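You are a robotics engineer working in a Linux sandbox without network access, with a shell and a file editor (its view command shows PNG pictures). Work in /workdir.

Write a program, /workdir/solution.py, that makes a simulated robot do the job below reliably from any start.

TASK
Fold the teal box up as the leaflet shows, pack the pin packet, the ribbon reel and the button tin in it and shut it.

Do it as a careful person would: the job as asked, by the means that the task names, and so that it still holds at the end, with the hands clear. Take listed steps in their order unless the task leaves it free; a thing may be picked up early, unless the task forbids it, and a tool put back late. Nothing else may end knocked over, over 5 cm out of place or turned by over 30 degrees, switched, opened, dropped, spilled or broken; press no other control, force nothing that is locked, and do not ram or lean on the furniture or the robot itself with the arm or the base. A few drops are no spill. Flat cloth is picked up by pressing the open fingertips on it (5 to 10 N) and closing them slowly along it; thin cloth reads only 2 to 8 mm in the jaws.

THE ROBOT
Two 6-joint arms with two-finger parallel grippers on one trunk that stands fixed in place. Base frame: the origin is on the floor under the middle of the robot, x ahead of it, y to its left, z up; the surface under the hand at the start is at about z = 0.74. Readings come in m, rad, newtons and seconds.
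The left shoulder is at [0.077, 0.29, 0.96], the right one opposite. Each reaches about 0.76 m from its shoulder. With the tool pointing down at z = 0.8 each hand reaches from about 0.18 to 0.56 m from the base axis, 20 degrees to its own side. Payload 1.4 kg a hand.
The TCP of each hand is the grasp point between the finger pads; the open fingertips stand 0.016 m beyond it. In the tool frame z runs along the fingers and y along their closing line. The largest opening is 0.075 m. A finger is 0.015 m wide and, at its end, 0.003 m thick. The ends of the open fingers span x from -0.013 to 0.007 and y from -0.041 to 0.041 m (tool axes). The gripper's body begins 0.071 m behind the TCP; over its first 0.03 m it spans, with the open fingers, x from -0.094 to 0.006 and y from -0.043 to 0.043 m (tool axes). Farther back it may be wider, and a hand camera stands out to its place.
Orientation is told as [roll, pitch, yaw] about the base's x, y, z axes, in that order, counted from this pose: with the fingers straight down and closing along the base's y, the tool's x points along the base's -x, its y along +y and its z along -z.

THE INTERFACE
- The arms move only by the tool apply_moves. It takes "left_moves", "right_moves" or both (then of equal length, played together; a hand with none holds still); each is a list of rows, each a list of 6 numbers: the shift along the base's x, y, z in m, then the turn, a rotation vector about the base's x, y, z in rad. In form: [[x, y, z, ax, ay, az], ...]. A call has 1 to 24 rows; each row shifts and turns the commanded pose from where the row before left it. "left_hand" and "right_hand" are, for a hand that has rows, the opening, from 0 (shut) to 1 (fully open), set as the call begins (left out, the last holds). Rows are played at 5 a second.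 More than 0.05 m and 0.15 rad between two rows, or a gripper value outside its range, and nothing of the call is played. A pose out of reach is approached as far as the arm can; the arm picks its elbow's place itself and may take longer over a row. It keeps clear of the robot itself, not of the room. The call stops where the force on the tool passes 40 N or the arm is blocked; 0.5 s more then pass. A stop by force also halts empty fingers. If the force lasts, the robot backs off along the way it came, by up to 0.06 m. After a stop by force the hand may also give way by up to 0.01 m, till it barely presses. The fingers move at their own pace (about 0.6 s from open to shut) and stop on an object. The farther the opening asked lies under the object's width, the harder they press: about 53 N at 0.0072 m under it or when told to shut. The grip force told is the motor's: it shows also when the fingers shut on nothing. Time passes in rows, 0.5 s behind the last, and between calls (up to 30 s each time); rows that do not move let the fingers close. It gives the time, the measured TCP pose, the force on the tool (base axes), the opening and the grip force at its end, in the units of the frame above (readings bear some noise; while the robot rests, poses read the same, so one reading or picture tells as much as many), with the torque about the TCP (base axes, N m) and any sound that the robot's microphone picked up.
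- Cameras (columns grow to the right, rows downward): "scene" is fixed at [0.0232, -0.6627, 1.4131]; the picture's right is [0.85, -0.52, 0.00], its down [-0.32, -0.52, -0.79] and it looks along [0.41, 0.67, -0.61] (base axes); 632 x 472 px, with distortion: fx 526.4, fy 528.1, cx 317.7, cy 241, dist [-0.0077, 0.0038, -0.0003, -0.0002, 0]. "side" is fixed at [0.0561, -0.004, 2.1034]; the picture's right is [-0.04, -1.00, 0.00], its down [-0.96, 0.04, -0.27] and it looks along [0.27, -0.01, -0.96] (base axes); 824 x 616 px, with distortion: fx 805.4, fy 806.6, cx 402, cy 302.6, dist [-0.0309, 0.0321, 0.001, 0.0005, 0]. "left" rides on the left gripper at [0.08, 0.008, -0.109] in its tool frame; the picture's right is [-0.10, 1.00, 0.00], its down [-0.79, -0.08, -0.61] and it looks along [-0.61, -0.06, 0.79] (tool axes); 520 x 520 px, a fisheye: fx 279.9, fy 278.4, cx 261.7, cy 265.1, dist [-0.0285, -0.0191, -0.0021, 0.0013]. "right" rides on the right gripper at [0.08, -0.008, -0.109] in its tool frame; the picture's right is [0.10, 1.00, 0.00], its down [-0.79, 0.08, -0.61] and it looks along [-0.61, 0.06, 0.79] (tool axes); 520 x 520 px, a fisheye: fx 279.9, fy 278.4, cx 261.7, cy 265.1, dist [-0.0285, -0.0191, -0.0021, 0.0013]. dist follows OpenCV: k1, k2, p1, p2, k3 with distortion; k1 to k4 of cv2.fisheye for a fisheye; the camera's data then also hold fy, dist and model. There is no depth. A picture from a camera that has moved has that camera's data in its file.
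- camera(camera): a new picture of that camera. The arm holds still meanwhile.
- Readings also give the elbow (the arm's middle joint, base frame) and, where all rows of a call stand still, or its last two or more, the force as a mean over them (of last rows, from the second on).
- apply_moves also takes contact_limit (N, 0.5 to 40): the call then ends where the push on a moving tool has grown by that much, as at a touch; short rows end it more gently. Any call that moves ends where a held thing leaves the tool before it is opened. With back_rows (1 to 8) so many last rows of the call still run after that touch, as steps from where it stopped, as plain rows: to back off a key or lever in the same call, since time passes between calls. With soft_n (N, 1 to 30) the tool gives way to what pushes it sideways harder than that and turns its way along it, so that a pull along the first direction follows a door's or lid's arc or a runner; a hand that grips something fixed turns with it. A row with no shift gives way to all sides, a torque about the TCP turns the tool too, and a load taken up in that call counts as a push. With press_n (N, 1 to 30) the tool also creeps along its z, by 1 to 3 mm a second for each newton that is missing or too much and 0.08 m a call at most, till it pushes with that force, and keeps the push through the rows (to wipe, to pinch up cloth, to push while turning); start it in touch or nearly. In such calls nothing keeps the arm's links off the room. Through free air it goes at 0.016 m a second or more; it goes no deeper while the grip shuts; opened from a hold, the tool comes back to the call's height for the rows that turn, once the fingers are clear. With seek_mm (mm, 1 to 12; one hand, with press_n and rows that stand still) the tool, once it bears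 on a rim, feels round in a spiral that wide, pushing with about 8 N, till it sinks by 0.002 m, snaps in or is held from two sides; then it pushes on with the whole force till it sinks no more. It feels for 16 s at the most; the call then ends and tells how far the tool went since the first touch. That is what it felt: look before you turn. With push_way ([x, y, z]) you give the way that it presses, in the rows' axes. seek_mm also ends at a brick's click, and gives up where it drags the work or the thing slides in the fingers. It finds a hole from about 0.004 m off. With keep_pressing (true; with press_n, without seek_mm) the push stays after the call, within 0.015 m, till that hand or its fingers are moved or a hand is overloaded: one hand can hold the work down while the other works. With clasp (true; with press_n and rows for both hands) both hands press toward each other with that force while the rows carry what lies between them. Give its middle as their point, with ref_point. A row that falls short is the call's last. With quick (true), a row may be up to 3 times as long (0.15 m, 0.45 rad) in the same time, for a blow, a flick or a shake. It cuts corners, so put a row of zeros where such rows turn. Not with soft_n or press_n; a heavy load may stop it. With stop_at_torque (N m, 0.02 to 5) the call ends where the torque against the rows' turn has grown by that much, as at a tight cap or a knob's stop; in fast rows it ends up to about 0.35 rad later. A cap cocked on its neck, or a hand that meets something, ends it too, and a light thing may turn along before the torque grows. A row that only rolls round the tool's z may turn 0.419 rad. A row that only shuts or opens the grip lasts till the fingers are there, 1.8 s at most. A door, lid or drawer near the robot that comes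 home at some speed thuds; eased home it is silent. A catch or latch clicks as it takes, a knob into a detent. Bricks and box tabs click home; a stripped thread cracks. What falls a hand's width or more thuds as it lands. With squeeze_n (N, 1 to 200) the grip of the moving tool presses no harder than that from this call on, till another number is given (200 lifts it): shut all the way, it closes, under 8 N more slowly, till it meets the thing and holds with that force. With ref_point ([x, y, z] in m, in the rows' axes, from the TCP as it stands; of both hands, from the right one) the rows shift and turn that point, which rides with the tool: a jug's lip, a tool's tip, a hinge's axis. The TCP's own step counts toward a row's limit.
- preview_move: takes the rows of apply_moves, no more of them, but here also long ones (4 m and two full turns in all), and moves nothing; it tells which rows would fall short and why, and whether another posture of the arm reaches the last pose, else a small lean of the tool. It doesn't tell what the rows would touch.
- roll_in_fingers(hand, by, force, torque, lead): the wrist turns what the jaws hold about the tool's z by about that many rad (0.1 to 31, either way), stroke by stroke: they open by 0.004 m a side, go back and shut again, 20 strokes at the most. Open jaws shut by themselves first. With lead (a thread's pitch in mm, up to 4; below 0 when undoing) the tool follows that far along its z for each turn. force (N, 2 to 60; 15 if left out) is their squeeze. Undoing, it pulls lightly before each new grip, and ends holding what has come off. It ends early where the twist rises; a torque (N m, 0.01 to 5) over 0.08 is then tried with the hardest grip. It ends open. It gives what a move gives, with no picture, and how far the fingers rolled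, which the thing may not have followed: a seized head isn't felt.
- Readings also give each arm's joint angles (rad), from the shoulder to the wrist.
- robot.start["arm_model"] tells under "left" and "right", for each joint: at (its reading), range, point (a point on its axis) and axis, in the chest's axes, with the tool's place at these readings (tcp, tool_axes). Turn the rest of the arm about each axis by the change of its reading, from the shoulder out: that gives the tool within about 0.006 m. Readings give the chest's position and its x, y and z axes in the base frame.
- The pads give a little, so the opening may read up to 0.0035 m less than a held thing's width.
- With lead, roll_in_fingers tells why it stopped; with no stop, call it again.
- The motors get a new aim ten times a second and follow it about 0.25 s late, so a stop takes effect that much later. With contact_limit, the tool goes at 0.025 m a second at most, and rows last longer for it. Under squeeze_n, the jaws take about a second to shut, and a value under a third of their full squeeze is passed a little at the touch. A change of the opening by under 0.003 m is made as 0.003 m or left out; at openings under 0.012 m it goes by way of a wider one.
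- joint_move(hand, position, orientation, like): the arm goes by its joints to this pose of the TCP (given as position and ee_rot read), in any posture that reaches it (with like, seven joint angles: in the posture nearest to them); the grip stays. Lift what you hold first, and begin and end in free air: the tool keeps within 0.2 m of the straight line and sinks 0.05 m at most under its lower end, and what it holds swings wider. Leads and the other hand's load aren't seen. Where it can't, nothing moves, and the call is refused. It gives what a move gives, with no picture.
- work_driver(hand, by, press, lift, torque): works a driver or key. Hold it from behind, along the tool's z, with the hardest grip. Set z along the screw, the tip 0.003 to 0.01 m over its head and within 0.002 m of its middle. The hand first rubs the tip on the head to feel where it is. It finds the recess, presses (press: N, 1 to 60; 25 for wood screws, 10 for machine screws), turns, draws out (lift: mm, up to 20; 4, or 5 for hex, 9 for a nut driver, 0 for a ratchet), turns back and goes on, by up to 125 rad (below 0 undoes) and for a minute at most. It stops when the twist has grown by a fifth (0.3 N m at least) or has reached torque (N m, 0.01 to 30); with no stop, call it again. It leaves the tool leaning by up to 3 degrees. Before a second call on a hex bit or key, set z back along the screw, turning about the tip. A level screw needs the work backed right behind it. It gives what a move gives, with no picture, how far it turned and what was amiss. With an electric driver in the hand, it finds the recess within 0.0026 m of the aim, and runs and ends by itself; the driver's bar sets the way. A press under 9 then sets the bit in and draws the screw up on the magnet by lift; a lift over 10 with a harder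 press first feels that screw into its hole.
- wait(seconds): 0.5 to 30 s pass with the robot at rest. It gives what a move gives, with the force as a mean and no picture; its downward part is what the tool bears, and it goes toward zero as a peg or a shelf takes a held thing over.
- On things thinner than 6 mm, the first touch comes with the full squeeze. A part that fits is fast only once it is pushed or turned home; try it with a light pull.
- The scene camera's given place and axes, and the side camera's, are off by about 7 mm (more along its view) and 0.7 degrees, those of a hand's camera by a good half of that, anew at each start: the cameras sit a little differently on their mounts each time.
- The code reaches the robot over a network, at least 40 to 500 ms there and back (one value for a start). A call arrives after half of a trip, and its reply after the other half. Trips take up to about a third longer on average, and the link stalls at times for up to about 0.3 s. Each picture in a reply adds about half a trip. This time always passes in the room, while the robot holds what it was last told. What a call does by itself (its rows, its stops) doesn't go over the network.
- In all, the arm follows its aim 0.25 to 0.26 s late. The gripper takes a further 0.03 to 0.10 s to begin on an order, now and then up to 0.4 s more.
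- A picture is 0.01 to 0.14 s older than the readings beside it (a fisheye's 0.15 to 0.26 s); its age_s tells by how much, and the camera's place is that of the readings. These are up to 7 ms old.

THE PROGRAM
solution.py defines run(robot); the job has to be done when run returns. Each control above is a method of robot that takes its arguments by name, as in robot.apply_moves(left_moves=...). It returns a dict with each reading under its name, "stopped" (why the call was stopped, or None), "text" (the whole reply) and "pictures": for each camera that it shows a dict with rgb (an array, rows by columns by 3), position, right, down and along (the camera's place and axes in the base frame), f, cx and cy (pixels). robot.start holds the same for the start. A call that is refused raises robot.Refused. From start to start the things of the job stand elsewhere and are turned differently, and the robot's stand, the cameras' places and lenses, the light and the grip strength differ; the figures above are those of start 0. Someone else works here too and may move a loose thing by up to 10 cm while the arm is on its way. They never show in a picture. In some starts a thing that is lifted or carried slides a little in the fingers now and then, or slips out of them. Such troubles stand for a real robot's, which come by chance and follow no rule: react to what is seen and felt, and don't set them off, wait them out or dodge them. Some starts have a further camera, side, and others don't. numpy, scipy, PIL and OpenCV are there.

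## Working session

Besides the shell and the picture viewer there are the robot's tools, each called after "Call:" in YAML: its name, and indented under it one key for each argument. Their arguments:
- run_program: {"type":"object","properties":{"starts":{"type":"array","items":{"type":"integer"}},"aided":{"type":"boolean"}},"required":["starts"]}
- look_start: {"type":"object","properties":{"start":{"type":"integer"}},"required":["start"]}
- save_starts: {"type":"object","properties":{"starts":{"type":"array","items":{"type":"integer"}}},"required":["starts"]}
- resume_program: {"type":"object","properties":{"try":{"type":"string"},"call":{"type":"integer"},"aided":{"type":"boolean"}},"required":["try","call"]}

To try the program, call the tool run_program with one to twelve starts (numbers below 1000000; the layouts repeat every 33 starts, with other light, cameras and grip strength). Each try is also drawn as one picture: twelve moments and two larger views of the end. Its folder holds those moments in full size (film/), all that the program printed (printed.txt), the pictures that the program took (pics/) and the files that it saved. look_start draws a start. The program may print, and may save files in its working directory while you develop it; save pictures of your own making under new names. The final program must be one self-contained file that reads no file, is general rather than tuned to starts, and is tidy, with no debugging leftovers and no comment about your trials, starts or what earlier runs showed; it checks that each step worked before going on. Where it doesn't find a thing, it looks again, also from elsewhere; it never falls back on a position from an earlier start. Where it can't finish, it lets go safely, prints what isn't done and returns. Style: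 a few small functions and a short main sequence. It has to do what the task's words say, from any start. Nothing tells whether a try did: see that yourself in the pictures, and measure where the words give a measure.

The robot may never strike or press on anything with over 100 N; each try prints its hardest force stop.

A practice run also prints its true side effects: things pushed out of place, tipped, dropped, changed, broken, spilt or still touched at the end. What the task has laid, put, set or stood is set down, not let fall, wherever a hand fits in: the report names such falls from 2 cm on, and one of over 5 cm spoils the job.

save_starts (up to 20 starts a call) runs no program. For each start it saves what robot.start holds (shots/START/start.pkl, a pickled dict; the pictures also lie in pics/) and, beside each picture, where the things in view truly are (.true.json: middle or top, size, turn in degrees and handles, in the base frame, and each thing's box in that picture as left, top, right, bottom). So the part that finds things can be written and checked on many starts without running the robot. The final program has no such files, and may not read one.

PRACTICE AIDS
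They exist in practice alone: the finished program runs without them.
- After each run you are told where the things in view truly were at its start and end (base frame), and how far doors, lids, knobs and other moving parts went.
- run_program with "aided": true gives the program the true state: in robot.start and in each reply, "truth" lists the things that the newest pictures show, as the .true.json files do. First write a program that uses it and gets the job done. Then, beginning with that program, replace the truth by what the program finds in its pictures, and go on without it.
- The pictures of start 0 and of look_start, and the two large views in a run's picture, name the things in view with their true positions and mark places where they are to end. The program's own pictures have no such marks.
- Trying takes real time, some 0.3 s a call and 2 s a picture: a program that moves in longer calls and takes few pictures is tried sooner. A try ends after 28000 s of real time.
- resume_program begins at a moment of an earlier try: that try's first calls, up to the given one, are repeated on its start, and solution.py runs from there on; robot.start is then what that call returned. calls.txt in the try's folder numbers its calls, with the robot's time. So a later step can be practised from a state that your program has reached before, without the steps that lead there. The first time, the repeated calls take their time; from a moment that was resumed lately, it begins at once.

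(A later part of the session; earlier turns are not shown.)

```bash
cd /workdir; ls; wc -l src/*.py dev/*.py; cat src/a_base.py src/b_arm.py
```

```text
dev
old
pics
runs
shots
solution.py
src
start0
view
   65 src/a_base.py
  193 src/b_arm.py
   81 src/c_cam.py
  183 src/d_box.py
   23 dev/avg.py
   47 dev/avg2.py
   15 dev/cam.py
   28 dev/dry.py
   62 dev/fing.py
   70 dev/flatfit.py
   19 dev/fr.py
   31 dev/geo.py
   40 dev/kin.py
   17 dev/kp.py
   80 dev/lib.py
  136 dev/ops.py
   15 dev/plan.py
   22 dev/reach.py
   14 dev/sheet.py
   11 dev/summ.py
   10 dev/t1.py
   20 dev/trays.py
 1182 total
import cv2
import numpy as np
from scipy.ndimage import map_coordinates
from scipy.optimize import least_squares
from scipy.spatial.transform import Rotation

# Lengths are in mm, hinge angles in degrees, joint angles in rad, poses are 4 x 4 matrices.
HANDS = ("left", "right")
TABLE = 740.0
X, Y, Z = np.eye(3)
DOWN = np.diag([-1.0, 1.0, -1.0])


class Trouble(Exception):
    """A step that could not be done."""


# ---------------------------------------------------------------- geometry

def turn(vector):
    return cv2.Rodrigues(np.asarray(vector, float))[0]


def turn_of(rotation):
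    return Rotation.from_matrix(rotation).as_rotvec()


def spin(axis, degrees):
    return turn(np.asarray(axis, float) * np.radians(degrees))


def pose(position=(0, 0, 0), rotation=np.eye(3)):
    out = np.eye(4)
    out[:3, :3], out[:3, 3] = rotation, position
    return out


def about(point, rotation):
    return pose(point - rotation @ point, rotation)


def inverse(frame):
    return pose(-frame[:3, :3].T @ frame[:3, 3], frame[:3, :3].T)


def carry(frame, points):
    return np.asarray(points, float) @ frame[:3, :3].T + frame[:3, 3]


def unit(vector):
    return np.asarray(vector, float) / np.maximum(np.linalg.norm(vector, axis=-1, keepdims=True), 1e-9)


def between(a, b, share):
    return pose(a[:3, 3] + share * (b[:3, 3] - a[:3, 3]),
                turn(share * turn_of(b[:3, :3] @ a[:3, :3].T)) @ a[:3, :3])


def step_between(a, b):
    return np.r_[b[:3, 3] - a[:3, 3], turn_of(b[:3, :3] @ a[:3, :3].T)]


def nudged(frame, step):
    return pose(frame[:3, 3] + step[:3], turn(step[3:]) @ frame[:3, :3])


# ---------------------------------------------------------------- arms

LIMITS = np.array([[-2.5, -1.536, 0.035, -1.536, -1.536, -2.059], [2.5, 2.059, 3.054, 1.536, 1.536, 2.059]])
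AXES = np.array([Z, Y, Y, Y, X, Z])
LINKS = np.array([(20, 0, 0), (0, 0, 264), (-60, 0, 245), (0, 0, 74), (0, 0, 0), (44, 0, 166.3)])
STIFFNESS = 1000 * np.array([80.0, 80, 80, 10, 10, 10])   # N mm / rad
FRICTION = np.array([7.0, 21, 16, 15, 16, 15]) / 1000     # rad that a joint trails its command
OPEN = 75.0
TIP = np.array([0, 0, 16.0])
# Balls (x, y, z, radius) round a hand, in its tool frame.
HAND_BALLS = np.array([(x, y, -78, 27) for x in (-18, -70) for y in (-38, 0, 38)] + [
    (-44, 0, -125, 40), (-44, 0, -170, 42), (35, 0, -118, 22), (80, 0, -118, 28), (-24, 0, -40, 30), (-8, 0, -12, 15)])


def pushing(tool, force, at=TIP, torque=(0, 0, 0)):
    """A stop of a route where the tool's point at pushes with a force."""
    return tool, np.r_[force, np.cross(tool[:3, :3] @ at, force) + torque]


def hand_at(point, along, closing, at=TIP):
    """The tool pose that has its point at there, with the fingers along one way and closing along another."""
    z = unit(along)
    y = unit(closing - z * (z @ closing))
    rotation = np.c_[np.cross(y, z), y, z]
    return pose(point - rotation @ at, rotation)


class Arm:
    """Kinematics of one arm, with what is known of its friction and of its reading's error."""

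    def __init__(self, name, start):
        self.name = name
        self.base = 1000 * np.array(start["chest position"]) + (60, 300 if name == "left" else -300, 0)
        self.error, self.mount = np.zeros(6), None
        self.read(start)
        self.begin_at(self.joints)

    def begin_at(self, joints):
        self.aim, self.sent, self.command = joints.copy(), joints.copy(), self.forward(joints)
        self.way, self.load, self.trail = np.zeros(6), np.zeros(6), np.array([FRICTION, -FRICTION])

    def read(self, reply):
        rotation = Rotation.from_euler("xyz", reply[self.name + "_ee_rot"]).as_matrix() @ DOWN
        self.joints = self.solve(pose(1000 * np.array(reply[self.name + "_position"]), rotation))[0]
        self.gap = 1000 * reply[self.name + "_finger_gap"]
        self.force = np.array(reply[self.name + "_wrist_force"])

    def chain(self, joints):
        """The point and the axis of each joint, and the tool's pose."""
        points, axes, rotation = [self.base], [], np.eye(3)
        for axis, link, angle in zip(AXES, LINKS, joints):
            axes.append(rotation @ axis)
            rotation = rotation @ turn(axis * angle)
            points.append(points[-1] + rotation @ link)
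        return np.array(points[:-1]), np.array(axes), pose(points[-1], rotation)

    def forward(self, joints):
        return self.chain(joints)[2]

    def solve(self, tool):
        """Joint angles for a tool pose, and how far (rad) they keep from their limits."""
        x, y, z = carry(tool, -LINKS[5]) - self.base
        swivel = np.arctan2(y, x)
        wrist = turn(-swivel * Z) @ tool[:3, :3]
        pitch = np.arctan2(wrist[0, 2], wrist[2, 2]) % (2 * np.pi)
        out, up = np.hypot(x, y) - LINKS[0, 0] - LINKS[3, 2] * np.sin(pitch), z - LINKS[3, 2] * np.cos(pitch)
        upper, fore = np.linalg.norm(LINKS[1:3], axis=1)
        stretch = (out ** 2 + up ** 2 - upper ** 2 - fore ** 2) / (2 * upper * fore)
        bend = np.arccos(np.clip(stretch, -1, 1))
        shoulder = np.arctan2(out, up) - np.arctan2(fore * np.sin(bend), upper + fore * np.cos(bend))
        elbow = bend - np.arctan2(LINKS[2, 0], LINKS[2, 2])
        joints = np.array([swivel, shoulder, elbow, pitch - shoulder - elbow,
                           -np.arcsin(np.clip(wrist[1, 2], -1, 1)), np.arctan2(wrist[1, 0], wrist[1, 1])])
        return joints, min((joints - LIMITS[0]).min(), (LIMITS[1] - joints).min(), 2 * (0.98 - stretch))

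    def balls(self, joints):
        points, _, tool = self.chain(joints)
        return np.r_[np.c_[carry(tool, HAND_BALLS[:, :3]), HAND_BALLS[:, 3]],
                     np.c_[np.linspace(points[2], points[3], 6), [42] * 6]]

    def where(self):
        return self.forward(self.joints + self.error)

    def goal(self):
        return self.forward(self.aim + self.error)

    def row(self, target, load):
        """The row that brings the tool to a true pose, where it exerts load (force, torque about the TCP)."""
        true, room = self.solve(target)
        if room < -0.02:
            raise Trouble(f"the {self.name} hand cannot reach {target[:3, 3].round()}")
        aim = true - self.error
        self.way = np.clip(self.way + (aim - self.aim) / 0.001, -1, 1)
        self.aim, self.load = aim, load
        points, axes, _ = self.chain(true)
        torque = np.cross(axes, target[:3, 3] - points) @ load[:3] + axes @ load[3:]
        lead = np.where(self.way > 0, self.trail[0], self.trail[1]) * np.abs(self.way)
        bend = torque / STIFFNESS
        bend /= max(1, np.linalg.norm(bend @ axes) / 0.25, np.linalg.norm(bend @ np.cross(axes, target[:3, 3] - points)) / 95)
        self.sent = np.clip(aim + lead + bend, LIMITS[0] + 0.01, LIMITS[1] - 0.01)
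        command = self.forward(self.sent)
        step, self.command = step_between(self.command, command), command
        return step * [0.001, 0.001, 0.001, 1, 1, 1]

    def learn_friction(self, before):
        moved = self.joints - before
        for side, ran in enumerate([(moved > 0.004) & (self.way > 0.99), (moved < -0.004) & (self.way < -0.99)]):
            change = np.clip(self.sent - self.joints - self.trail[side], -0.008, 0.008)
            self.trail[side] += 0.4 * change * ran

    def line(self, stops, speed=15.0):
        """Rows along straight lines through stops, each a pose or a (pose, load); speed is in mm a row."""
        here, load, path = self.goal(), self.load, []
        for stop in stops:
            target, push = stop if isinstance(stop, tuple) else (stop, np.zeros(6))
            step = step_between(here, target)
            count = 1 + int(max(np.linalg.norm(step[:3]), 150 * np.linalg.norm(step[3:]),
                                3 * np.linalg.norm((push - load)[:3])) / speed)
            path += [(between(here, target, k / count), load + (push - load) * k / count)
                     for k in range(1, count + 1)]
            here, load = target, push
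        return path

    def swing(self, target):
        """Rows through free air that turn each joint evenly, and never sink under the lower end."""
        first, last = self.aim + self.error, self.solve(target)[0]
        floor = min(self.goal()[2, 3], target[2, 3])
        count = 2 + int(max(np.abs(last - first).max() / 0.13, np.linalg.norm((target - self.goal())[:3, 3]) / 40))
        tools = [self.forward(joints) for joints in np.linspace(first, last, count)[1:]]
        raised = [pose(max(0, floor - tool[2, 3]) * Z) @ tool for tool in tools]
        return [(high if self.solve(high)[1] > 0 else tool, np.zeros(6)) for tool, high in zip(tools, raised)]


def clearance(these, those):
    return (np.linalg.norm(these[:, None, :3] - those[:, :3], axis=-1) - these[:, 3:] - those[:, 3]).min()


class Rig:
    """Both arms and the cameras."""

    def __init__(self, robot):
        self.robot = robot
        self.arms = {name: Arm(name, robot.start) for name in HANDS}
        self.heard = ""

    def take_in(self, reply):
        self.reply = reply
        for arm in self.arms.values():
            arm.read(reply)

    def play(self, paths, gaps=None, rest=0, free=False, **options):
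        """Run lists of (pose, load), one a row, on one or both hands."""
        count = max(len(path) for path in paths.values())
        before = {name: self.arms[name].joints for name in paths}
        rows = []
        for index in range(count):
            steps = {name: self.arms[name].row(*path[min(index, len(path) - 1)]) for name, path in paths.items()}
            parts = 1 + int(max(max(np.linalg.norm(s[:3]) / 0.048, np.linalg.norm(s[3:]) / 0.145)
                                for s in steps.values()))
            rows += [{name: (step / parts).tolist() for name, step in steps.items()}] * parts
        rows += [{name: [0.0] * 6 for name in paths}] * rest
        options.update({name + "_hand": gap / OPEN for name, gap in (gaps or {}).items()})
        for first in range(0, len(rows), 24):
            moves = {name + "_moves": [row[name] for row in rows[first:first + 24]] for name in paths}
            self.take_in(self.robot.apply_moves(**moves, **options))
            if self.reply["stopped"]:
                raise Trouble("a move was stopped: " + str(self.reply["stopped"]))
        if free:
            for name in paths:
                self.arms[name].learn_friction(before[name])

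    def move(self, name, *stops, speed=15.0, gap=None, **options):
        self.play({name: self.arms[name].line(stops, speed)}, None if gap is None else {name: gap}, **options)

    def swing(self, name, target, gap=None):
        self.play({name: self.arms[name].swing(target)}, None if gap is None else {name: gap}, rest=1, free=True)

    def settle(self, name, target=None, within=1.0, tries=3):
        """Creep to a pose in free air till the readings agree with it."""
        arm = self.arms[name]
        target = arm.goal() if target is None else target
        for _ in range(tries):
            off = step_between(arm.where(), target)
            if np.linalg.norm(off[:3]) < within and np.linalg.norm(off[3:]) < 0.02:
                return
            short, arm.aim = arm.sent - arm.joints, arm.joints.copy()
            for side, stuck in enumerate([short > arm.trail[0], short < arm.trail[1]]):
                arm.trail[side] += np.clip(short - arm.trail[side], -0.008, 0.008) * stuck
            self.move(name, target, speed=6, rest=1, free=True)

    def picture(self, camera):
        return self.robot.camera(camera=camera)["pictures"][camera]
```

```bash
cd /workdir; cat src/c_cam.py src/d_box.py dev/lib.py
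```

```text
# ---------------------------------------------------------------- cameras

class View:
    """A picture with its lens and the pose of its camera (x right, y down, z along the view)."""

    def __init__(self, picture):
        self.lens, self.rgb = picture, np.asarray(picture["rgb"])
        axes = np.array([picture["right"], picture["down"], picture["along"]], float).T
        self.pose = pose(1000 * np.array(picture["position"]), turn(turn_of(axes)))
        self.colour = cv2.GaussianBlur(self.rgb.astype(np.float32), (0, 0), 0.6)
        red, green, blue = np.moveaxis(self.colour, -1, 0)
        self.teal = (green + blue - 2 * red) / (red + green + blue + 30)

    def project(self, points, camera=None):
        lens, k = self.lens, self.lens["dist"]
        x, y, z = np.moveaxis(carry(inverse(self.pose if camera is None else camera), points), -1, 0)
        if lens["model"] == "fisheye":
            radius = np.maximum(np.hypot(x, y), 1e-9)
            angle = np.arctan2(radius, z)
            scale = angle * np.polyval([k[3], k[2], k[1], k[0], 1], np.minimum(angle ** 2, 2.5)) / radius
            u, v = x * scale, y * scale
        else:
            a, b = x / np.maximum(z, 1), y / np.maximum(z, 1)
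            r2 = a * a + b * b
            scale = np.polyval([k[4], k[1], k[0], 1], np.minimum(r2, 1))
            u = a * scale + 2 * k[2] * a * b + k[3] * (r2 + 2 * a * a)
            v = b * scale + 2 * k[3] * a * b + k[2] * (r2 + 2 * b * b)
        return np.stack([lens["f"] * u + lens["cx"], lens["fy"] * v + lens["cy"]], -1)

    def across(self, points, tangents, camera=None):
        """Pixels of points on an edge, and the edge's normals in the picture."""
        pixels = self.project(points, camera)
        along = unit(self.project(points + 0.5 * tangents, camera) - pixels)
        return pixels, np.c_[along[:, 1], -along[:, 0]]

    def sample(self, image, pixels):
        if image.ndim == 3:
            return np.stack([self.sample(image[..., k], pixels) for k in range(3)], -1)
        return map_coordinates(image, [pixels[..., 1], pixels[..., 0]], order=1)


def peaks(strength, offsets):
    """Place and height of the highest peak in each row."""
    best, rows = np.clip(strength.argmax(1), 1, strength.shape[1] - 2), np.arange(len(strength))
    a, b, c = (strength[rows, best + k] for k in (-1, 0, 1))
    shift = np.clip(0.5 * (a - c) / np.minimum(a - 2 * b + c, -1e-3), -1, 1)
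    return offsets[best] + shift * (offsets[1] - offsets[0]), b


def finger_edges():
    """Points and tangents of the open fingers' outline as the hand's camera sees it, in the tool frame."""
    lines = [[(6, 40.3, 15), (6, 44.7, -10)], [(6, 46.4, -15), (6, 60.8, -50)], [(6, 37.9, 15.5), (6, 39.5, 15.5)],
             [(-6.5, 37.5, 14), (-18.7, 37.5, 0)], [(-18.7, 37.5, 0), (-34.8, 37.5, -25)]]
    points, tangents = [], []
    for a, b in np.concatenate([lines, np.array(lines) * [1, -1, 1]]):
        count = 3 + int(np.linalg.norm(b - a) / 2.5)
        points += list(np.linspace(a, b, count))
        tangents += [unit(b - a)] * count
    return np.array(points), np.array(tangents)


def find_mount(view, name):
    """The pose of a hand's camera in its tool frame, from the open fingers in its picture."""
    s = 1 if name == "right" else -1
    axes = np.array([[0.0975 * s, 0.9952, 0], [-0.787, 0.0771 * s, -0.6121], [-0.6092, 0.0596 * s, 0.7908]]).T
    built, shift = pose([80, -8 * s, -109], turn(turn_of(axes))), np.zeros(6)
    points, tangents = finger_edges()
    for reach in (14, 10, 7, 5, 3, 2, 2):
        pixels, normals = view.across(points, tangents, nudged(built, shift))
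        offsets = np.arange(-reach - 0.5, reach + 0.6, 0.5)
        colours = view.sample(view.colour, pixels[:, None] + normals[:, None] * offsets[:, None])
        change = colours[:, 2:] - colours[:, :-2]
        offset, height = peaks(np.linalg.norm(change - 0.7 * change.mean(-1, keepdims=True), axis=-1), offsets[1:-1])
        found, normals = pixels + normals * offset[:, None], normals * (height > 4)[:, None]
        fit = least_squares(lambda x: np.r_[((view.project(points, nudged(built, x)) - found) * normals).sum(1),
                                            x[:3] / 4, x[3:] / 0.005],
                            shift, loss="soft_l1", f_scale=0.5, x_scale=[1, 1, 1, 0.01, 0.01, 0.01])
        shift = fit.x
    return nudged(built, shift), np.mean(np.minimum(np.abs(fit.fun[:-6]), 2) + (height <= 4))


# ---------------------------------------------------------------- the box

# The box's frame: the origin is under the middle of its bottom, y runs toward the lid, z up.
CARD = 2.7


def both_ways(half):
    return half + [(-x, y) for x, y in reversed(half)]


def blank_panels():
    """For each panel of the flat blank: its parent, a point of its crease, the way away from it, its outline."""
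    panels = {
        "bottom": (None, (0, 0), (0, 1), both_ways([(81.5, -76.6), (81.5, 76.6)])),
        "front": ("bottom", (0, -76.6), (0, -1), both_ways([(82.6, -119.7), (82.6, -76.6)])),
        "rim": ("front", (0, -119.7), (0, -1), both_ways([(78.6, -126.4), (78.8, -119.7)])),
        "inner": ("rim", (0, -126.4), (0, -1), both_ways([(27, -166.3), (29, -169), (61, -169), (63, -166.3),
                                                          (75.7, -166.3), (78.6, -126.4)])),
        "back": ("bottom", (0, 76.6), (0, 1), both_ways([(81.5, 76.6), (81.5, 119.7)])),
        "lid": ("back", (0, 119.7), (0, 1), both_ways([(77.1, 119.7), (77.1, 262.7)])),
        "flap": ("lid", (0, 262.7), (0, 1), both_ways([(72.7, 262.7), (60.5, 298.5)])),
    }
    for side, s in (("left", -1), ("right", 1)):
        for name, parent, (x, y), (dx, dy), outline in [
            ("side", "bottom", (81.5, 0), (1, 0), [(81.5, -73.2), (124.6, -73.2), (124.6, 73.2), (81.5, 73.2)]),
            ("front ear", side + " side", (103.5, -73.2), (0, -1),
             [(84.7, -73.2), (84.7, -127.3), (112, -127.3), (122.6, -107), (122.6, -73.2)]),
            ("back ear", side + " side", (103.5, 73.2), (0, 1),
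             [(84.7, 73.2), (122.6, 73.2), (122.6, 104), (112.5, 124.5), (84.7, 124.5)]),
            ("wing", "lid", (77.1, 191.2), (1, 0),
             [(77.1, 126), (86.5, 130), (97, 140), (104, 150), (112, 166.5), (112, 244), (77.1, 257.5)]),
        ]:
            panels[f"{side} {name}"] = (parent, (s * x, y), (s * dx, dy), [(s * u, v) for u, v in outline[::s]])
    return panels


PANELS = blank_panels()
HINGES = list(PANELS)[1:]


def crease(name):
    """A panel's own frame in the flat blank: x along its crease, y away from it, z to its inner face."""
    _, point, away, _ = PANELS[name]
    away = np.r_[away, 0.0]
    return pose(np.r_[point, CARD / 2], np.c_[np.cross(away, Z), away, Z])


CREASES = {name: crease(name) for name in PANELS}
OUTLINES = {name: carry(inverse(CREASES[name]), np.c_[panel[3], [CARD / 2] * len(panel[3])])[:, :2]
            for name, panel in PANELS.items()}


class Box:
    """Where the box is believed to be, and how far each crease is folded."""

    def __init__(self, place, angles=None):
        self.place = np.array(place, float)
        self.angles = dict(angles or dict.fromkeys(HINGES, 0.0))

    def frame(self):
        return pose([self.place[0], self.place[1], TABLE], spin(Z, self.place[2]))

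    def bent(self, angles):
        return Box(self.place, {**self.angles, **angles})

    def panels(self):
        frames = {"bottom": self.frame() @ CREASES["bottom"]}
        for name in HINGES:
            parent = PANELS[name][0]
            frames[name] = (frames[parent] @ inverse(CREASES[parent]) @ CREASES[name]
                            @ pose(rotation=spin(X, self.angles[name])))
        return frames

    def hinge(self, name):
        """The frame that a panel has when its own crease is flat."""
        return self.bent({name: 0.0}).panels()[name]


def inside(outline, points, margin=0.0):
    """Which points lie in the hull of an outline, widened by margin."""
    hull = cv2.convexHull(outline.astype(np.float32))[:, 0].astype(float)
    along = unit(np.roll(hull, -1, 0) - hull)
    out = np.c_[along[:, 1], -along[:, 0]]
    return (points @ out.T - (hull * out).sum(1)).max(-1) < margin


def first_hit(frames, eye, points):
    """How far along the ray from eye to each point (1 is at the point) the box is first met."""
    nearest = np.full(len(points), np.inf)
    for name, frame in frames.items():
        start, ends = carry(inverse(frame), eye), carry(inverse(frame), points)
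        for face in (-CARD / 2, CARD / 2):
            share = (face - start[2]) / (ends[:, 2] - start[2] + 1e-9)
            hit = (share > 0) & inside(OUTLINES[name], start[:2] + share[:, None] * (ends - start)[:, :2])
            nearest = np.where(hit, np.minimum(nearest, share), nearest)
    return nearest


def rim_points(name, spacing=4.0):
    """Points round a panel's outline with the outward normals there, in its own frame."""
    outline, points, normals = OUTLINES[name], [], []
    for a, b in zip(outline, np.roll(outline, -1, 0)):
        length = np.linalg.norm(b - a)
        if length > 6:
            along, count = (b - a) / length, int(length / spacing)
            points += [a + along * (1.5 + (length - 3) * (k + 0.5) / count) for k in range(count)]
            normals += [(along[1], -along[0])] * count
    return np.pad(points, ((0, 0), (0, 1))), np.pad(normals, ((0, 0), (0, 1)))


RIMS = {name: rim_points(name) for name in PANELS}


def box_edges(box, view, camera):
    """The box's visible edges: panel, place in it, pixel, outward normal, and whether no card lies behind."""
    frames, eye, parts = box.panels(), camera[:3, 3], []
    for index, (name, frame) in enumerate(frames.items()):
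        points, out = RIMS[name]
        seen_from = carry(inverse(frame), eye)
        facing = np.where(((seen_from - points) * out).sum(1) > 0, -1, 1)
        local = points + np.outer(facing * np.sign(seen_from[2]) * CARD / 2, Z)
        world, along = carry(frame, local), np.cross(Z, out) @ frame[:3, :3].T
        aside = unit(np.cross(along, world - eye))
        aside *= np.sign((aside * (world - carry(frame, points - out))).sum(1))[:, None]
        parts.append((np.full(len(points), index), local, world, along, aside))
    panel, local, world, along, aside = (np.concatenate(column) for column in zip(*parts))
    distance = np.linalg.norm(world - eye, axis=1)
    beyond = world + aside * (2.5 * distance / view.lens["f"])[:, None]
    behind = np.minimum(first_hit(frames, eye, beyond), first_hit(frames, eye, (world + beyond) / 2))
    pixels, normals = view.across(world, along, camera)
    normals *= np.sign(((view.project(beyond, camera) - pixels) * normals).sum(1))[:, None]
    keep = ((behind - 1) * distance > 6) & ((first_hit(frames, eye, world - 0.3 * aside) - 1) * distance > -6)
    keep &= (pixels > 3).all(1) & (pixels < np.array(view.rgb.shape[1::-1]) - 4).all(1)
    return panel[keep], local[keep], pixels[keep], normals[keep], np.isinf(behind[keep])


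def match_outline(box, view, camera, reach):
    """Pair points of the box's outline with the nearest edge between card and table in the picture."""
    panel, local, pixels, normals, clear = box_edges(box, view, camera)
    panel, local, pixels, normals = panel[clear], local[clear], pixels[clear], normals[clear]
    offsets = np.arange(-reach - 3, reach + 3.1, 0.5)
    line = pixels[:, None] + normals[:, None] * offsets[:, None]
    teal, red = view.sample(view.teal, line), view.sample(view.colour[..., 0], line)
    rise = red[:, 7:-5] - red[:, 5:-7]
    border = (teal[:, :-12] > 0.12) & (teal[:, 12:] < -0.08)
    offset, height = peaks(rise * border, offsets[6:-6])
    good = height > 3
    return panel[good], local[good], (pixels + normals * offset[:, None])[good], normals[good]


def fit_box(box, view, camera_at, camera_spread, place_spread, hinge_spread, reaches=(20, 12, 7, 4, 3, 2)):
    """Fit the camera's error, the box's place and some of its hinges to a picture; spreads are the priors."""
    spread = np.r_[camera_spread, place_spread, list(hinge_spread.values())]
    count = len(camera_spread)

    def state(x):
        x = x * spread
        angles = {name: box.angles[name] + change for name, change in zip(hinge_spread, x[count + 3:])}
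        return Box(box.place + x[count:count + 3], {**box.angles, **angles}), camera_at(x[:count])

    def misses(x):
        trial, camera = state(x)
        frames = np.array(list(trial.panels().values()))[panel]
        world = np.einsum("kij,kj->ki", frames[:, :3, :3], local) + frames[:, :3, 3]
        return ((view.project(world, camera) - found) * normals).sum(1)

    x, miss = np.zeros(len(spread)), np.zeros(0)
    for reach in reaches:
        trial, camera = state(x)
        panel, local, found, normals = match_outline(trial, view, camera, reach)
        miss = misses(x)
        slope = np.array([(misses(x + 1e-3 * e) - miss) / 1e-3 for e in np.eye(len(x))]).T
        step = np.zeros(len(x))
        for scale in reach * np.array([0.6, 0.4, 0.3, 0.2, 0.15, 0.15]):
            weight = 1 / (1 + ((miss + slope @ step) / scale) ** 2) ** 2 / max(0.8, scale) ** 2
            normal = slope.T @ (weight[:, None] * slope) + np.eye(len(x))
            step = -np.linalg.solve(normal, slope.T @ (weight * miss) + x)
        x = x + step
        miss = miss + slope @ step
    doubt = np.sqrt(np.diag(np.linalg.inv(normal))) * spread
    return state(x)[0], x[:count] * spread[:count], int((np.abs(miss) < 0.7).sum()), doubt

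import glob,os
exec(compile(''.join(open(f).read() for f in sorted(glob.glob('/workdir/src/[a-x]_*.py'))),'lib','exec'))
import json,pickle
np.set_printoptions(precision=1,suppress=True,linewidth=220)
POSE={s:np.array([1000*p[0],1000*p[1],np.degrees(p[2])]) for s,p in pickle.load(open('/workdir/dev/pose.pkl','rb')).items()}
def load(f):
    c=json.load(open(f.replace('.png','.json')));c['rgb']=cv2.imread(f)[...,::-1];return c
def start(s): return pickle.load(open(f'/workdir/shots/{s}/start.pkl','rb'))
def overlay(box,view,camera,k=2):
    im=cv2.resize(view.rgb[...,::-1],None,fx=k,fy=k,interpolation=cv2.INTER_CUBIC)
    _,_,px,n,cl=box_edges(box,view,camera)
    for p,c in zip(px,cl): cv2.circle(im,tuple(int(round((v+.5)*k-.5)) for v in p),1,(0,0,255) if c else (0,255,255),-1)
    return im
NAMES={'inner wall':'inner','wall top':'rim','front wall':'front','back wall':'back','left lid wing':'left wing','right lid wing':'right wing','lid flap':'flap'}
def truth(reply):
    T=reply.get('truth') or []
    T=T['things'] if isinstance(T,dict) else T
    a={};pl=None;oth={}
    for t in T:
        n=t['name']
        if n=='teal box': pl=np.array([1000*t['centre'][0],1000*t['centre'][1],t['yaw'],1000*t['centre'][2],t['tilt']])
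        elif 'now' in t: n=n[9:];a[NAMES.get(n,n)]=t['now'];oth[NAMES.get(n,n)]=t
        else: oth[n]=t
    return pl,a,oth
SH={'front':'F','rim':'Rim','inner':'In','back':'B','lid':'Lid','flap':'Fl','left side':'LS','right side':'RS','left front ear':'LF','right front ear':'RF','left back ear':'LB','right back ear':'RB','left wing':'LW','right wing':'RW'}
def fmt(a): return ' '.join(f'{SH[n]}{a[n]:.0f}' for n in HINGES if n in a and abs(a[n])>1.5)
def tell(rig,tag,h=None,F=None):
    pl,a,_=truth(rig.reply);s=f'{tag}: t{rig.reply["t"]:.0f} {pl} {fmt(a)}'
    if h:
        arm=rig.arms[h];F=np.eye(4) if F is None else F
        s+=f' | tip {carry(inverse(F)@arm.where(),[0,0,16])} f {F[:3,:3].T@arm.force} gap {arm.gap:.1f}'
    print(s)
def hand(F,point,z,y,at=(0,0,16)):
    z=unit(z);y=unit(np.asarray(y,float)-z*(z@y));R=np.c_[np.cross(y,z),y,z]
    return F@pose(np.asarray(point,float)-R@at,R)
def calib(rig,h,box,hinges={}):
    arm=rig.arms[h];v=View(rig.picture(h));q=arm.joints+arm.error
    b,x,n,d=fit_box(box,v,lambda x:arm.forward(q+x)@arm.mount,[0.04]*6 if not arm.error.any() else [0.008]*6,[0.01]*3,hinges)
    w=arm.where();arm.error=arm.error+x;print('calib',h,n,1000*arm.error,carry(arm.where(),[0,0,16])-carry(w,[0,0,16]))
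    return b
def save(rig,name='state.pkl',**k):
    pickle.dump((rig.arms,k),open(name,'wb'))
def tbox(rig,box,guess={},place=None):
    pl,a,_=truth(rig.reply);return Box(pl[:3] if pl is not None else box.place if place is None else place,{**box.angles,**guess,**a})
RIGS=[]
def look(rig,h): rig.picture(h)
def best(arm,f):
    "flip with the easier wrist"
    c=[]
    for sg in (1,-1):
        q,m=arm.solve(f(sg),np.r_[arm.joints[:3],0,0,0] if 0 else arm.joints);c.append((m>1,abs(q[5]),sg))
    return min(c)[2]
def pinch(P,p,psi,sg):
    a=np.array([np.sin(np.radians(psi)),np.cos(np.radians(psi)),0])
    return hand(P,[p[0],p[1],0],-a,Z*sg)
import re
class Spy:
    "numbers the calls, prints odd replies"
    def __init__(s,robot,n=0): s.r=robot;s.n=n;s.start=robot.start;s.Refused=robot.Refused;s.seen=set()
    def __getattr__(s,k):
        f=getattr(s.r,k)
        def g(**a):
            out=f(**a);s.n+=1;s.last=out
            for l in out['text'].split('\n'):
                if not re.match(r'(t|left_[\w ]+|right_[\w ]+|chest \w+|truth|taken): ',l) and k!='camera':
                    key=re.sub(r'[-\d.]+','',l)
                    if 'joints allow' in l: continue
                    if key not in s.seen or 'short' in l or 'measured' in l: print(f'[{s.n}]',l[:330])
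                    s.seen.add(key)
            return out
        return g
def mark(rig,tag,**k):
    n=rig.robot.n;d={a:b for a,b in rig.__dict__.items() if a not in('robot','reply')}
    pickle.dump((d,k,n),open(f'{tag}.pkl','wb'));print(f'mark {tag}: call {n}')
def again(robot,run,tag):
    d,k,n=pickle.load(open(sorted(glob.glob(f'/workdir/runs/{run:03d}_*/{tag}.pkl'))[0],'rb'))
    rig=Rig.__new__(Rig);rig.__dict__.update(d);rig.robot=Spy(robot,n);RIGS.append(rig);return rig,k

def zof(rig,n):
    t=truth(rig.reply)[2].get(n);return None if t is None else round(1000*t['centre'][2]-741.5,1)
```

```bash
cd /workdir; cat dev/ops.py; cat solution.py
```

```text
from lib import *
def up(T,d=80): return pose(d*Z)@T
def lean(toward,deg): return unit(np.r_[toward[:2],0])*np.sin(np.radians(deg))+Z*np.cos(np.radians(deg))
def holder(arm,p,deg=35,az=0):
    d=spin(Z,az)@unit((arm.base-p)*[1,1,0]);return hand_at(p,-lean(d,deg),np.cross(Z,d)*-1,at=(2,0,16))
def scoop_stops(E,sg):
    c=(-5,-37.5*sg,16);F=-E[:3,0]
    def sc(x,z,lam,sig=0,gam=0):
        r=spin(Y,lam)@spin(Z,gam*sg)@spin(X,sig*sg)
        return E@hand_at(np.array([x,0,z]),r@-Z,r@-X*sg,at=c)
    P=lambda T,dn,f:pushing(T,dn*Z+f*F,c)
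    return sc,[[sc(5.4,5,4.5,0,14),P(sc(5.4,0,4.5,0,14),-2,0)],[P(sc(0,0,4.5,0,14),-2,6),P(sc(-1.6,18,4.5,0,14),.5,5)],
      [P(sc(-1.6,18,4.5,30,14),.5,5),P(sc(-.6,18,4.5,30,-10),.5,5),P(sc(-.6,18,30,28,-5),.5,4),P(sc(-2.6,17,50,15),.5,3),P(sc(-15.6,14,55),.5,1)]]
def edge_frame(box,n,along):
    H=box.hinge(n);w=OUTLINES[n][:,1].max();p=carry(H,[along,w,0]);p[2]=TABLE
    return pose(p,np.c_[H[:3,1],np.cross(Z,H[:3,1]),Z])
def room(arm,stops): return min(arm.solve(s[0] if isinstance(s,tuple) else s)[1] for s in stops)
def grip(box,n,phi,along,d,sg,psi=0):
    P=box.bent({n:phi}).panels()[n];a=np.array([np.sin(np.radians(psi)),np.cos(np.radians(psi)),0])
    return P@hand_at(np.array([along,d,0]),-a,Z*sg)
def scoop(rig,h,box,n,along):
    arm=rig.arms[h];E=edge_frame(box,n,along)
    sg=max((1,-1),key=lambda s:room(arm,sum(scoop_stops(E,s)[1],[])));sc,st=scoop_stops(E,sg);print('sg',sg,room(arm,sum(st,[])))
    rig.swing(h,sc(6,60,4.5,0,14),gap=75);rig.move(h,sc(6,12,4.5,0,14),speed=8,free=True);rig.settle(h);calib(rig,h,box);rig.settle(h,sc(5.4,5,4.5,0,14))
    for s,v in zip(st,(8,5,14)): rig.move(h,*s,speed=v);tell(rig,' scoop',h,E)
    return sg
def walk(E,s,io=8,F=6.,h=18,deg=55):
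    "E: frame on the edge, x outward, where the lower finger ends up"
    def tool(at,x,y,z,gam,lam,io):
        r=spin(Y,-io)@spin(Z,gam*s)@spin(X,lam*s)
        return E@hand_at(np.array([x,y*s,z]),r@-Z,r@Y,at=np.array(at)*[1,s,1])
    A=np.array([6,38.8,16.]);B=np.array([6,-37.5,19.-h]);Bt=np.array([0,-37.5,16.]);inw=-E[:3,0]
    def P(at,x,y,z,gam,lam,io,f,up=0.3): return pushing(tool(at,x,y,z,gam,lam,io),f*inw+up*Z,at*[1,s,1])
    lam=np.degrees(np.arcsin((h-3)/77))
    return dict(hover=lambda z:tool(A,7,74,z,8,-3,io),
      down=[P(A,7,74,0,8,-3,io,0,-2)],push=[P(A,0,74,0,8,-3,io,F,-2)],
      lift=[P(A,-1,74,h,8,lam,io,F)],
      over=[P(A,-1,74,h,0,lam,io,F),P(B,-1,0,h,0,lam,io,F),P(B,-1,0,h,-8,lam,io,F)],
      roll=[P(B,-1,0,h,-8,34,0,F-1)],
      yaw=[P(B,-1,0,h,g,34+g/9,0,F-2) for g in (15,40,65,90)],
      under=[P(Bt,-18,0,10,90,deg,0,1)])
def boot(robot):
    rig=Rig(Spy(robot));RIGS.append(rig)
    for k in HANDS: rig.arms[k].mount=find_mount(View(robot.start['pictures'][k]),k)[0]
    return rig,Box(truth(robot.start)[0][:3])
def hold2(B,p,toward,deg):
    "open fingers, both tips down, leaning toward (box frame)"
    d=unit(toward);return B@hand_at(np.array(p,float),-lean(d,deg),np.cross(d,Z),at=(6,0,16))
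def shut(rig,h,gap=0,**o): rig.play({h:[(rig.arms[h].goal(),rig.arms[h].load)]},{h:gap},**o)
def pivot(box,n,beta): return box.panels()[n]@inverse(box.bent({n:beta}).panels()[n])
def back(T,d): return T@pose([0,0,-d])
PARK={'left':pose([250,200,960],DOWN),'right':pose([250,-400,960],DOWN)}
def easiest(arm,options): return max(options,key=lambda st:room(arm,st))
def carry_box(rig,box,goal,n,along=0,phi=88,mid=None):
    h='right';arm=rig.arms[h];pts=[box.place]+([np.array(mid)] if mid else [])+[np.array(goal,float)]
    way=[Box(p,box.angles) for a,b in zip(pts,pts[1:]) for p in np.linspace(a,b,7)]
    st=easiest(arm,[[grip(b,n,phi,along,20,sg) for b in way] for sg in (1,-1)])
    rig.swing(h,up(st[0],60),gap=40);rig.move(h,st[0],speed=12);shut(rig,h)
    rig.move(h,*[up(T,3) for T in st],st[-1],speed=25,rest=1);shut(rig,h,35);rig.move(h,up(st[-1],70))
def ear_grip(box,n,eps,sg,side=86):
    P=box.bent({PANELS[n][0]:side,n:eps}).panels()[n];s=-np.sign(P[2,0])
    return P@hand_at(np.array([3*s,42,0]),X*s,Z*sg),P[:3,0]
def fold_ear(rig,box,n,top=150,wait=0):
    h='right';arm=rig.arms[h];a=box.angles[n]
    reach=lambda sg:next((e-5 for e in range(int(a),top+5,5) if arm.solve(ear_grip(box,n,e,sg)[0])[1]<0.05),top)
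    sg=max((1,-1),key=reach);b=reach(sg);G=lambda e:ear_grip(box,n,e,sg)
    rig.swing(h,up(G(a)[0],60),gap=30);rig.move(h,G(a)[0],speed=12);shut(rig,h);g=arm.gap
    arc=lambda a,b,m:[pushing(G(e)[0],np.zeros(3),torque=m*G(e)[1]) for e in np.linspace(a,b,9)]
    rig.move(h,*arc(a,b,230),speed=25,rest=2);tell(rig,f'{n} to {b} gap {g:.1f}')
    if wait: rig.robot.wait(seconds=wait)
    rig.move(h,*arc(b,b*0.58,20),speed=25);shut(rig,h,25);rig.move(h,up(arm.goal(),60));tell(rig,' free')
    return tbox(rig,box,{n:b*0.55})
def press_on(rig,box,p,deg,F=12,h='left'):
    L=rig.arms[h];w=carry(box.frame(),[p[0],p[1],3]);d=unit((L.base-w)*[1,1,0]);T=hold2(np.eye(4),w,d,deg)
    rig.swing(h,up(T,70),gap=75);rig.move(h,T,pushing(T,-F*Z,(6,0,16)),speed=12)
def leave(rig,h='left'):
    L=rig.arms[h];rig.move(h,up(back(L.goal(),30),50));rig.swing(h,PARK[h])
def scoop2(rig,box,n,T,mid=0,cal=True,deg=55):
    h='right';arm=rig.arms[h]
    def opt(s): return walk(edge_frame(box,n,mid+37*s),s,deg=deg)
    s=max((1,-1),key=lambda s:room(arm,sum([v for k,v in opt(s).items() if k!='hover'],[])));w=opt(s)
    rig.swing(h,w['hover'](70),gap=75);rig.move(h,w['hover'](12),free=True,speed=12);rig.settle(h)
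    if cal: calib(rig,h,box)
    rig.settle(h,w['hover'](5))
    for k,v in ((('down','push'),7),(('lift','over'),6),(('roll','yaw','under'),14)):
        rig.move(h,*sum([w[j] for j in k],[]),speed=v);tell(rig,' '+k[-1])
    rig.move(h,T(s),gap=12,speed=12);shut(rig,h);tell(rig,f'scooped s{s}',h,box.frame())
    return s
def slim_hold(rig,box,p,deg,F=12,h='left',flip=1):
    L=rig.arms[h];w=carry(box.frame(),[p[0],p[1],3]);d=unit((L.base-w)*[1,1,0]);T=hand_at(w,-lean(d,deg),d*flip)
    rig.swing(h,up(T,80),gap=0);rig.move(h,T,pushing(T,-F*Z),speed=12)

def sweeper(B,y,z,lam,gap,sg,f=(0,0)):
    "tip of the inner finger at y,z of the box; lam leans the wrist to the front"
    r=spin(X,lam);at=np.array([0,(gap/2+1.3)*sg,16.]);T=B@hand_at(np.array([0,y,z]),r@-Z,r@Y*sg,at=at)
    return pushing(T,B[:3,:3]@np.r_[0,f],at)
def polar(c,r,th): return np.array(c)+r*np.array([-np.cos(np.radians(th)),np.sin(np.radians(th))]),np.array([np.sin(np.radians(th)),np.cos(np.radians(th))])
def resync(rig,h,T):
    arm=rig.arms[h];q=arm.solve(T)[0]-arm.error;C=arm.forward(q)
    if not os.environ.get('DRY'): rig.take_in(rig.robot.joint_move(hand=h,position=(C[:3,3]/1000).tolist(),orientation=Rotation.from_matrix(C[:3,:3]@DOWN).as_euler('xyz').tolist()))
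    arm.begin_at(q)
def hold_ear(rig,box,e=100,deg=40,F=8,h='left'):
    L=rig.arms[h];n='left back ear'
    def G(e,side):
        P=box.bent({'left side':side,n:e}).panels()[n];p=carry(P,[0,35,0]);p[2]=TABLE+27+35*np.sin(np.radians(90-side))
        d=unit(-P[:3,1]*[1,1,0]);return hand_at(p,-lean(d,deg),np.cross(d,Z))
    T=G(e,box.angles['left side']);A=pose(G(box.angles[n],box.angles['left side'])[:3,3],T[:3,:3])
    rig.swing(h,up(A,50),gap=75);rig.settle(h);calib(rig,h,box);rig.move(h,up(A,40),A,gap=45,speed=12);shut(rig,h)
    rig.move(h,pushing(G(e,91),-F*Z),speed=8,rest=2)
def roller(B,p,lam,f,x=45,gap=65,roll=28,yaw=-10,s=-1):
    "lower finger's corner at p=(y,z); camera outward; lam leans outward"
    R=spin(X,lam)@spin(Z,yaw*s)@spin(Y,-roll*s)@np.c_[-Y,-X,-Z]
    F=np.r_[0,f];at=np.array([6. if f[0]<0 else -5.,s*(gap/2+1.35),16])
    return pushing(B@pose(np.r_[x,p]-R@at,R),B[:3,:3]@F,at)
def roll_path(B,a):
    c0=(-76.6,1.35);c1=(-76.6,44.5)
    def S(c,r,th,lam,F): p,nv=polar(c,r,th);return roller(B,p-1.35*nv,lam,F*nv if np.isscalar(F) else F)
    return [[S(c0,78,a-22,40,0)]+[S(c0,78,t,40-(t-a)/4,2.5) for t in np.linspace(a,90,4)],
        [S(c1,37,112,25,(6.5,-2)),S(c1,37,125,15,(6,-3))],[S(c1,37,137,8,(5,-4)),S(c1,36,150,0,(3,-5))],[S(c1,36,165,0,(1,-6)),roller(B,(-44,48),0,(0,-7))],
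        [roller(B,(-47,36),-4,(-3,-7))],[roller(B,(-52,28),-4,(-7,-6))],[roller(B,(-68.5,24),-4,(-12,-2))],[roller(B,(-68.5,14),-4,(-12,-8))],[roller(B,(-68.5,10),-4,(-12,-14))]]
def clamp_pose(E,sg,d,g,alpha,z=2.7,dn=0,lift=0,psi=0):
    "E on the edge; the pin's tip d inside the edge; alpha rolls the outer finger up"
    R=spin(X,psi)@spin(Y,-alpha)@np.c_[np.cross(X*sg,-Z),X*sg,-Z];at=np.array([0,-sg*(g/2+1.35),16])
    T=E@pose(np.array([-d,0,z])-R@at,R)
    return pushing(T,-dn*Z,at,torque=-E[:3,1]*lift*g)
def clamp_lift(rig,h,box,n,along=0,top=35,sq=12,dn=12,hook=None):
    arm=rig.arms[h];E=edge_frame(box,n,along);w=OUTLINES[n][:,1].max()
    sg=max((1,-1),key=lambda s:room(arm,[clamp_pose(E,s,71,75,a) for a in (0,top)]+[clamp_pose(E,s,71,75,0,60)]))
    C=lambda *a,**k:clamp_pose(E,sg,*a,**k)
    rig.swing(h,C(71,75,-3,60)[0],gap=75);rig.move(h,C(71,75,-3,15),free=True,speed=12);rig.settle(h);calib(rig,h,box);rig.settle(h,C(71,75,-3,8)[0])
    rig.move(h,C(71,75,-3),C(71,75,-3,dn=dn),speed=8,rest=1);tell(rig,' down',h,E)
    rig.move(h,C(71,70,-3,dn=dn),gap=0,squeeze_n=sq,rest=4);tell(rig,' shut',h,E);print('   grip',rig.reply.get(h+'_grasp_force'))
    g=70
    for a in (6,14,24,top):
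        rig.move(h,C(71,g,a,dn=dn,lift=5.5),speed=10,rest=1);g=max(arm.gap,50);tell(rig,f' roll{a}',h,E)
    rig.move(h,C(71,g,top*.55,dn=3),speed=20);rig.move(h,C(71,g,top*.55,5),gap=75,squeeze_n=200);rig.move(h,C(71,75,10,60));tell(rig,' free',h,E)
import sys;sys.path.insert(0,'/workdir/dev')
from ops import *
def run(robot):
    rig,box=boot(robot);h='right';arm=rig.arms[h]
    rig.swing('left',PARK['left'])
    n=min(('left side','right side'),key=lambda n:abs(np.linalg.norm((edge_frame(box,n,0)[:3,3]-arm.base)[:2])-350));print(n,box.place)
    clamp_lift(rig,h,box,n);look(rig,h)
```

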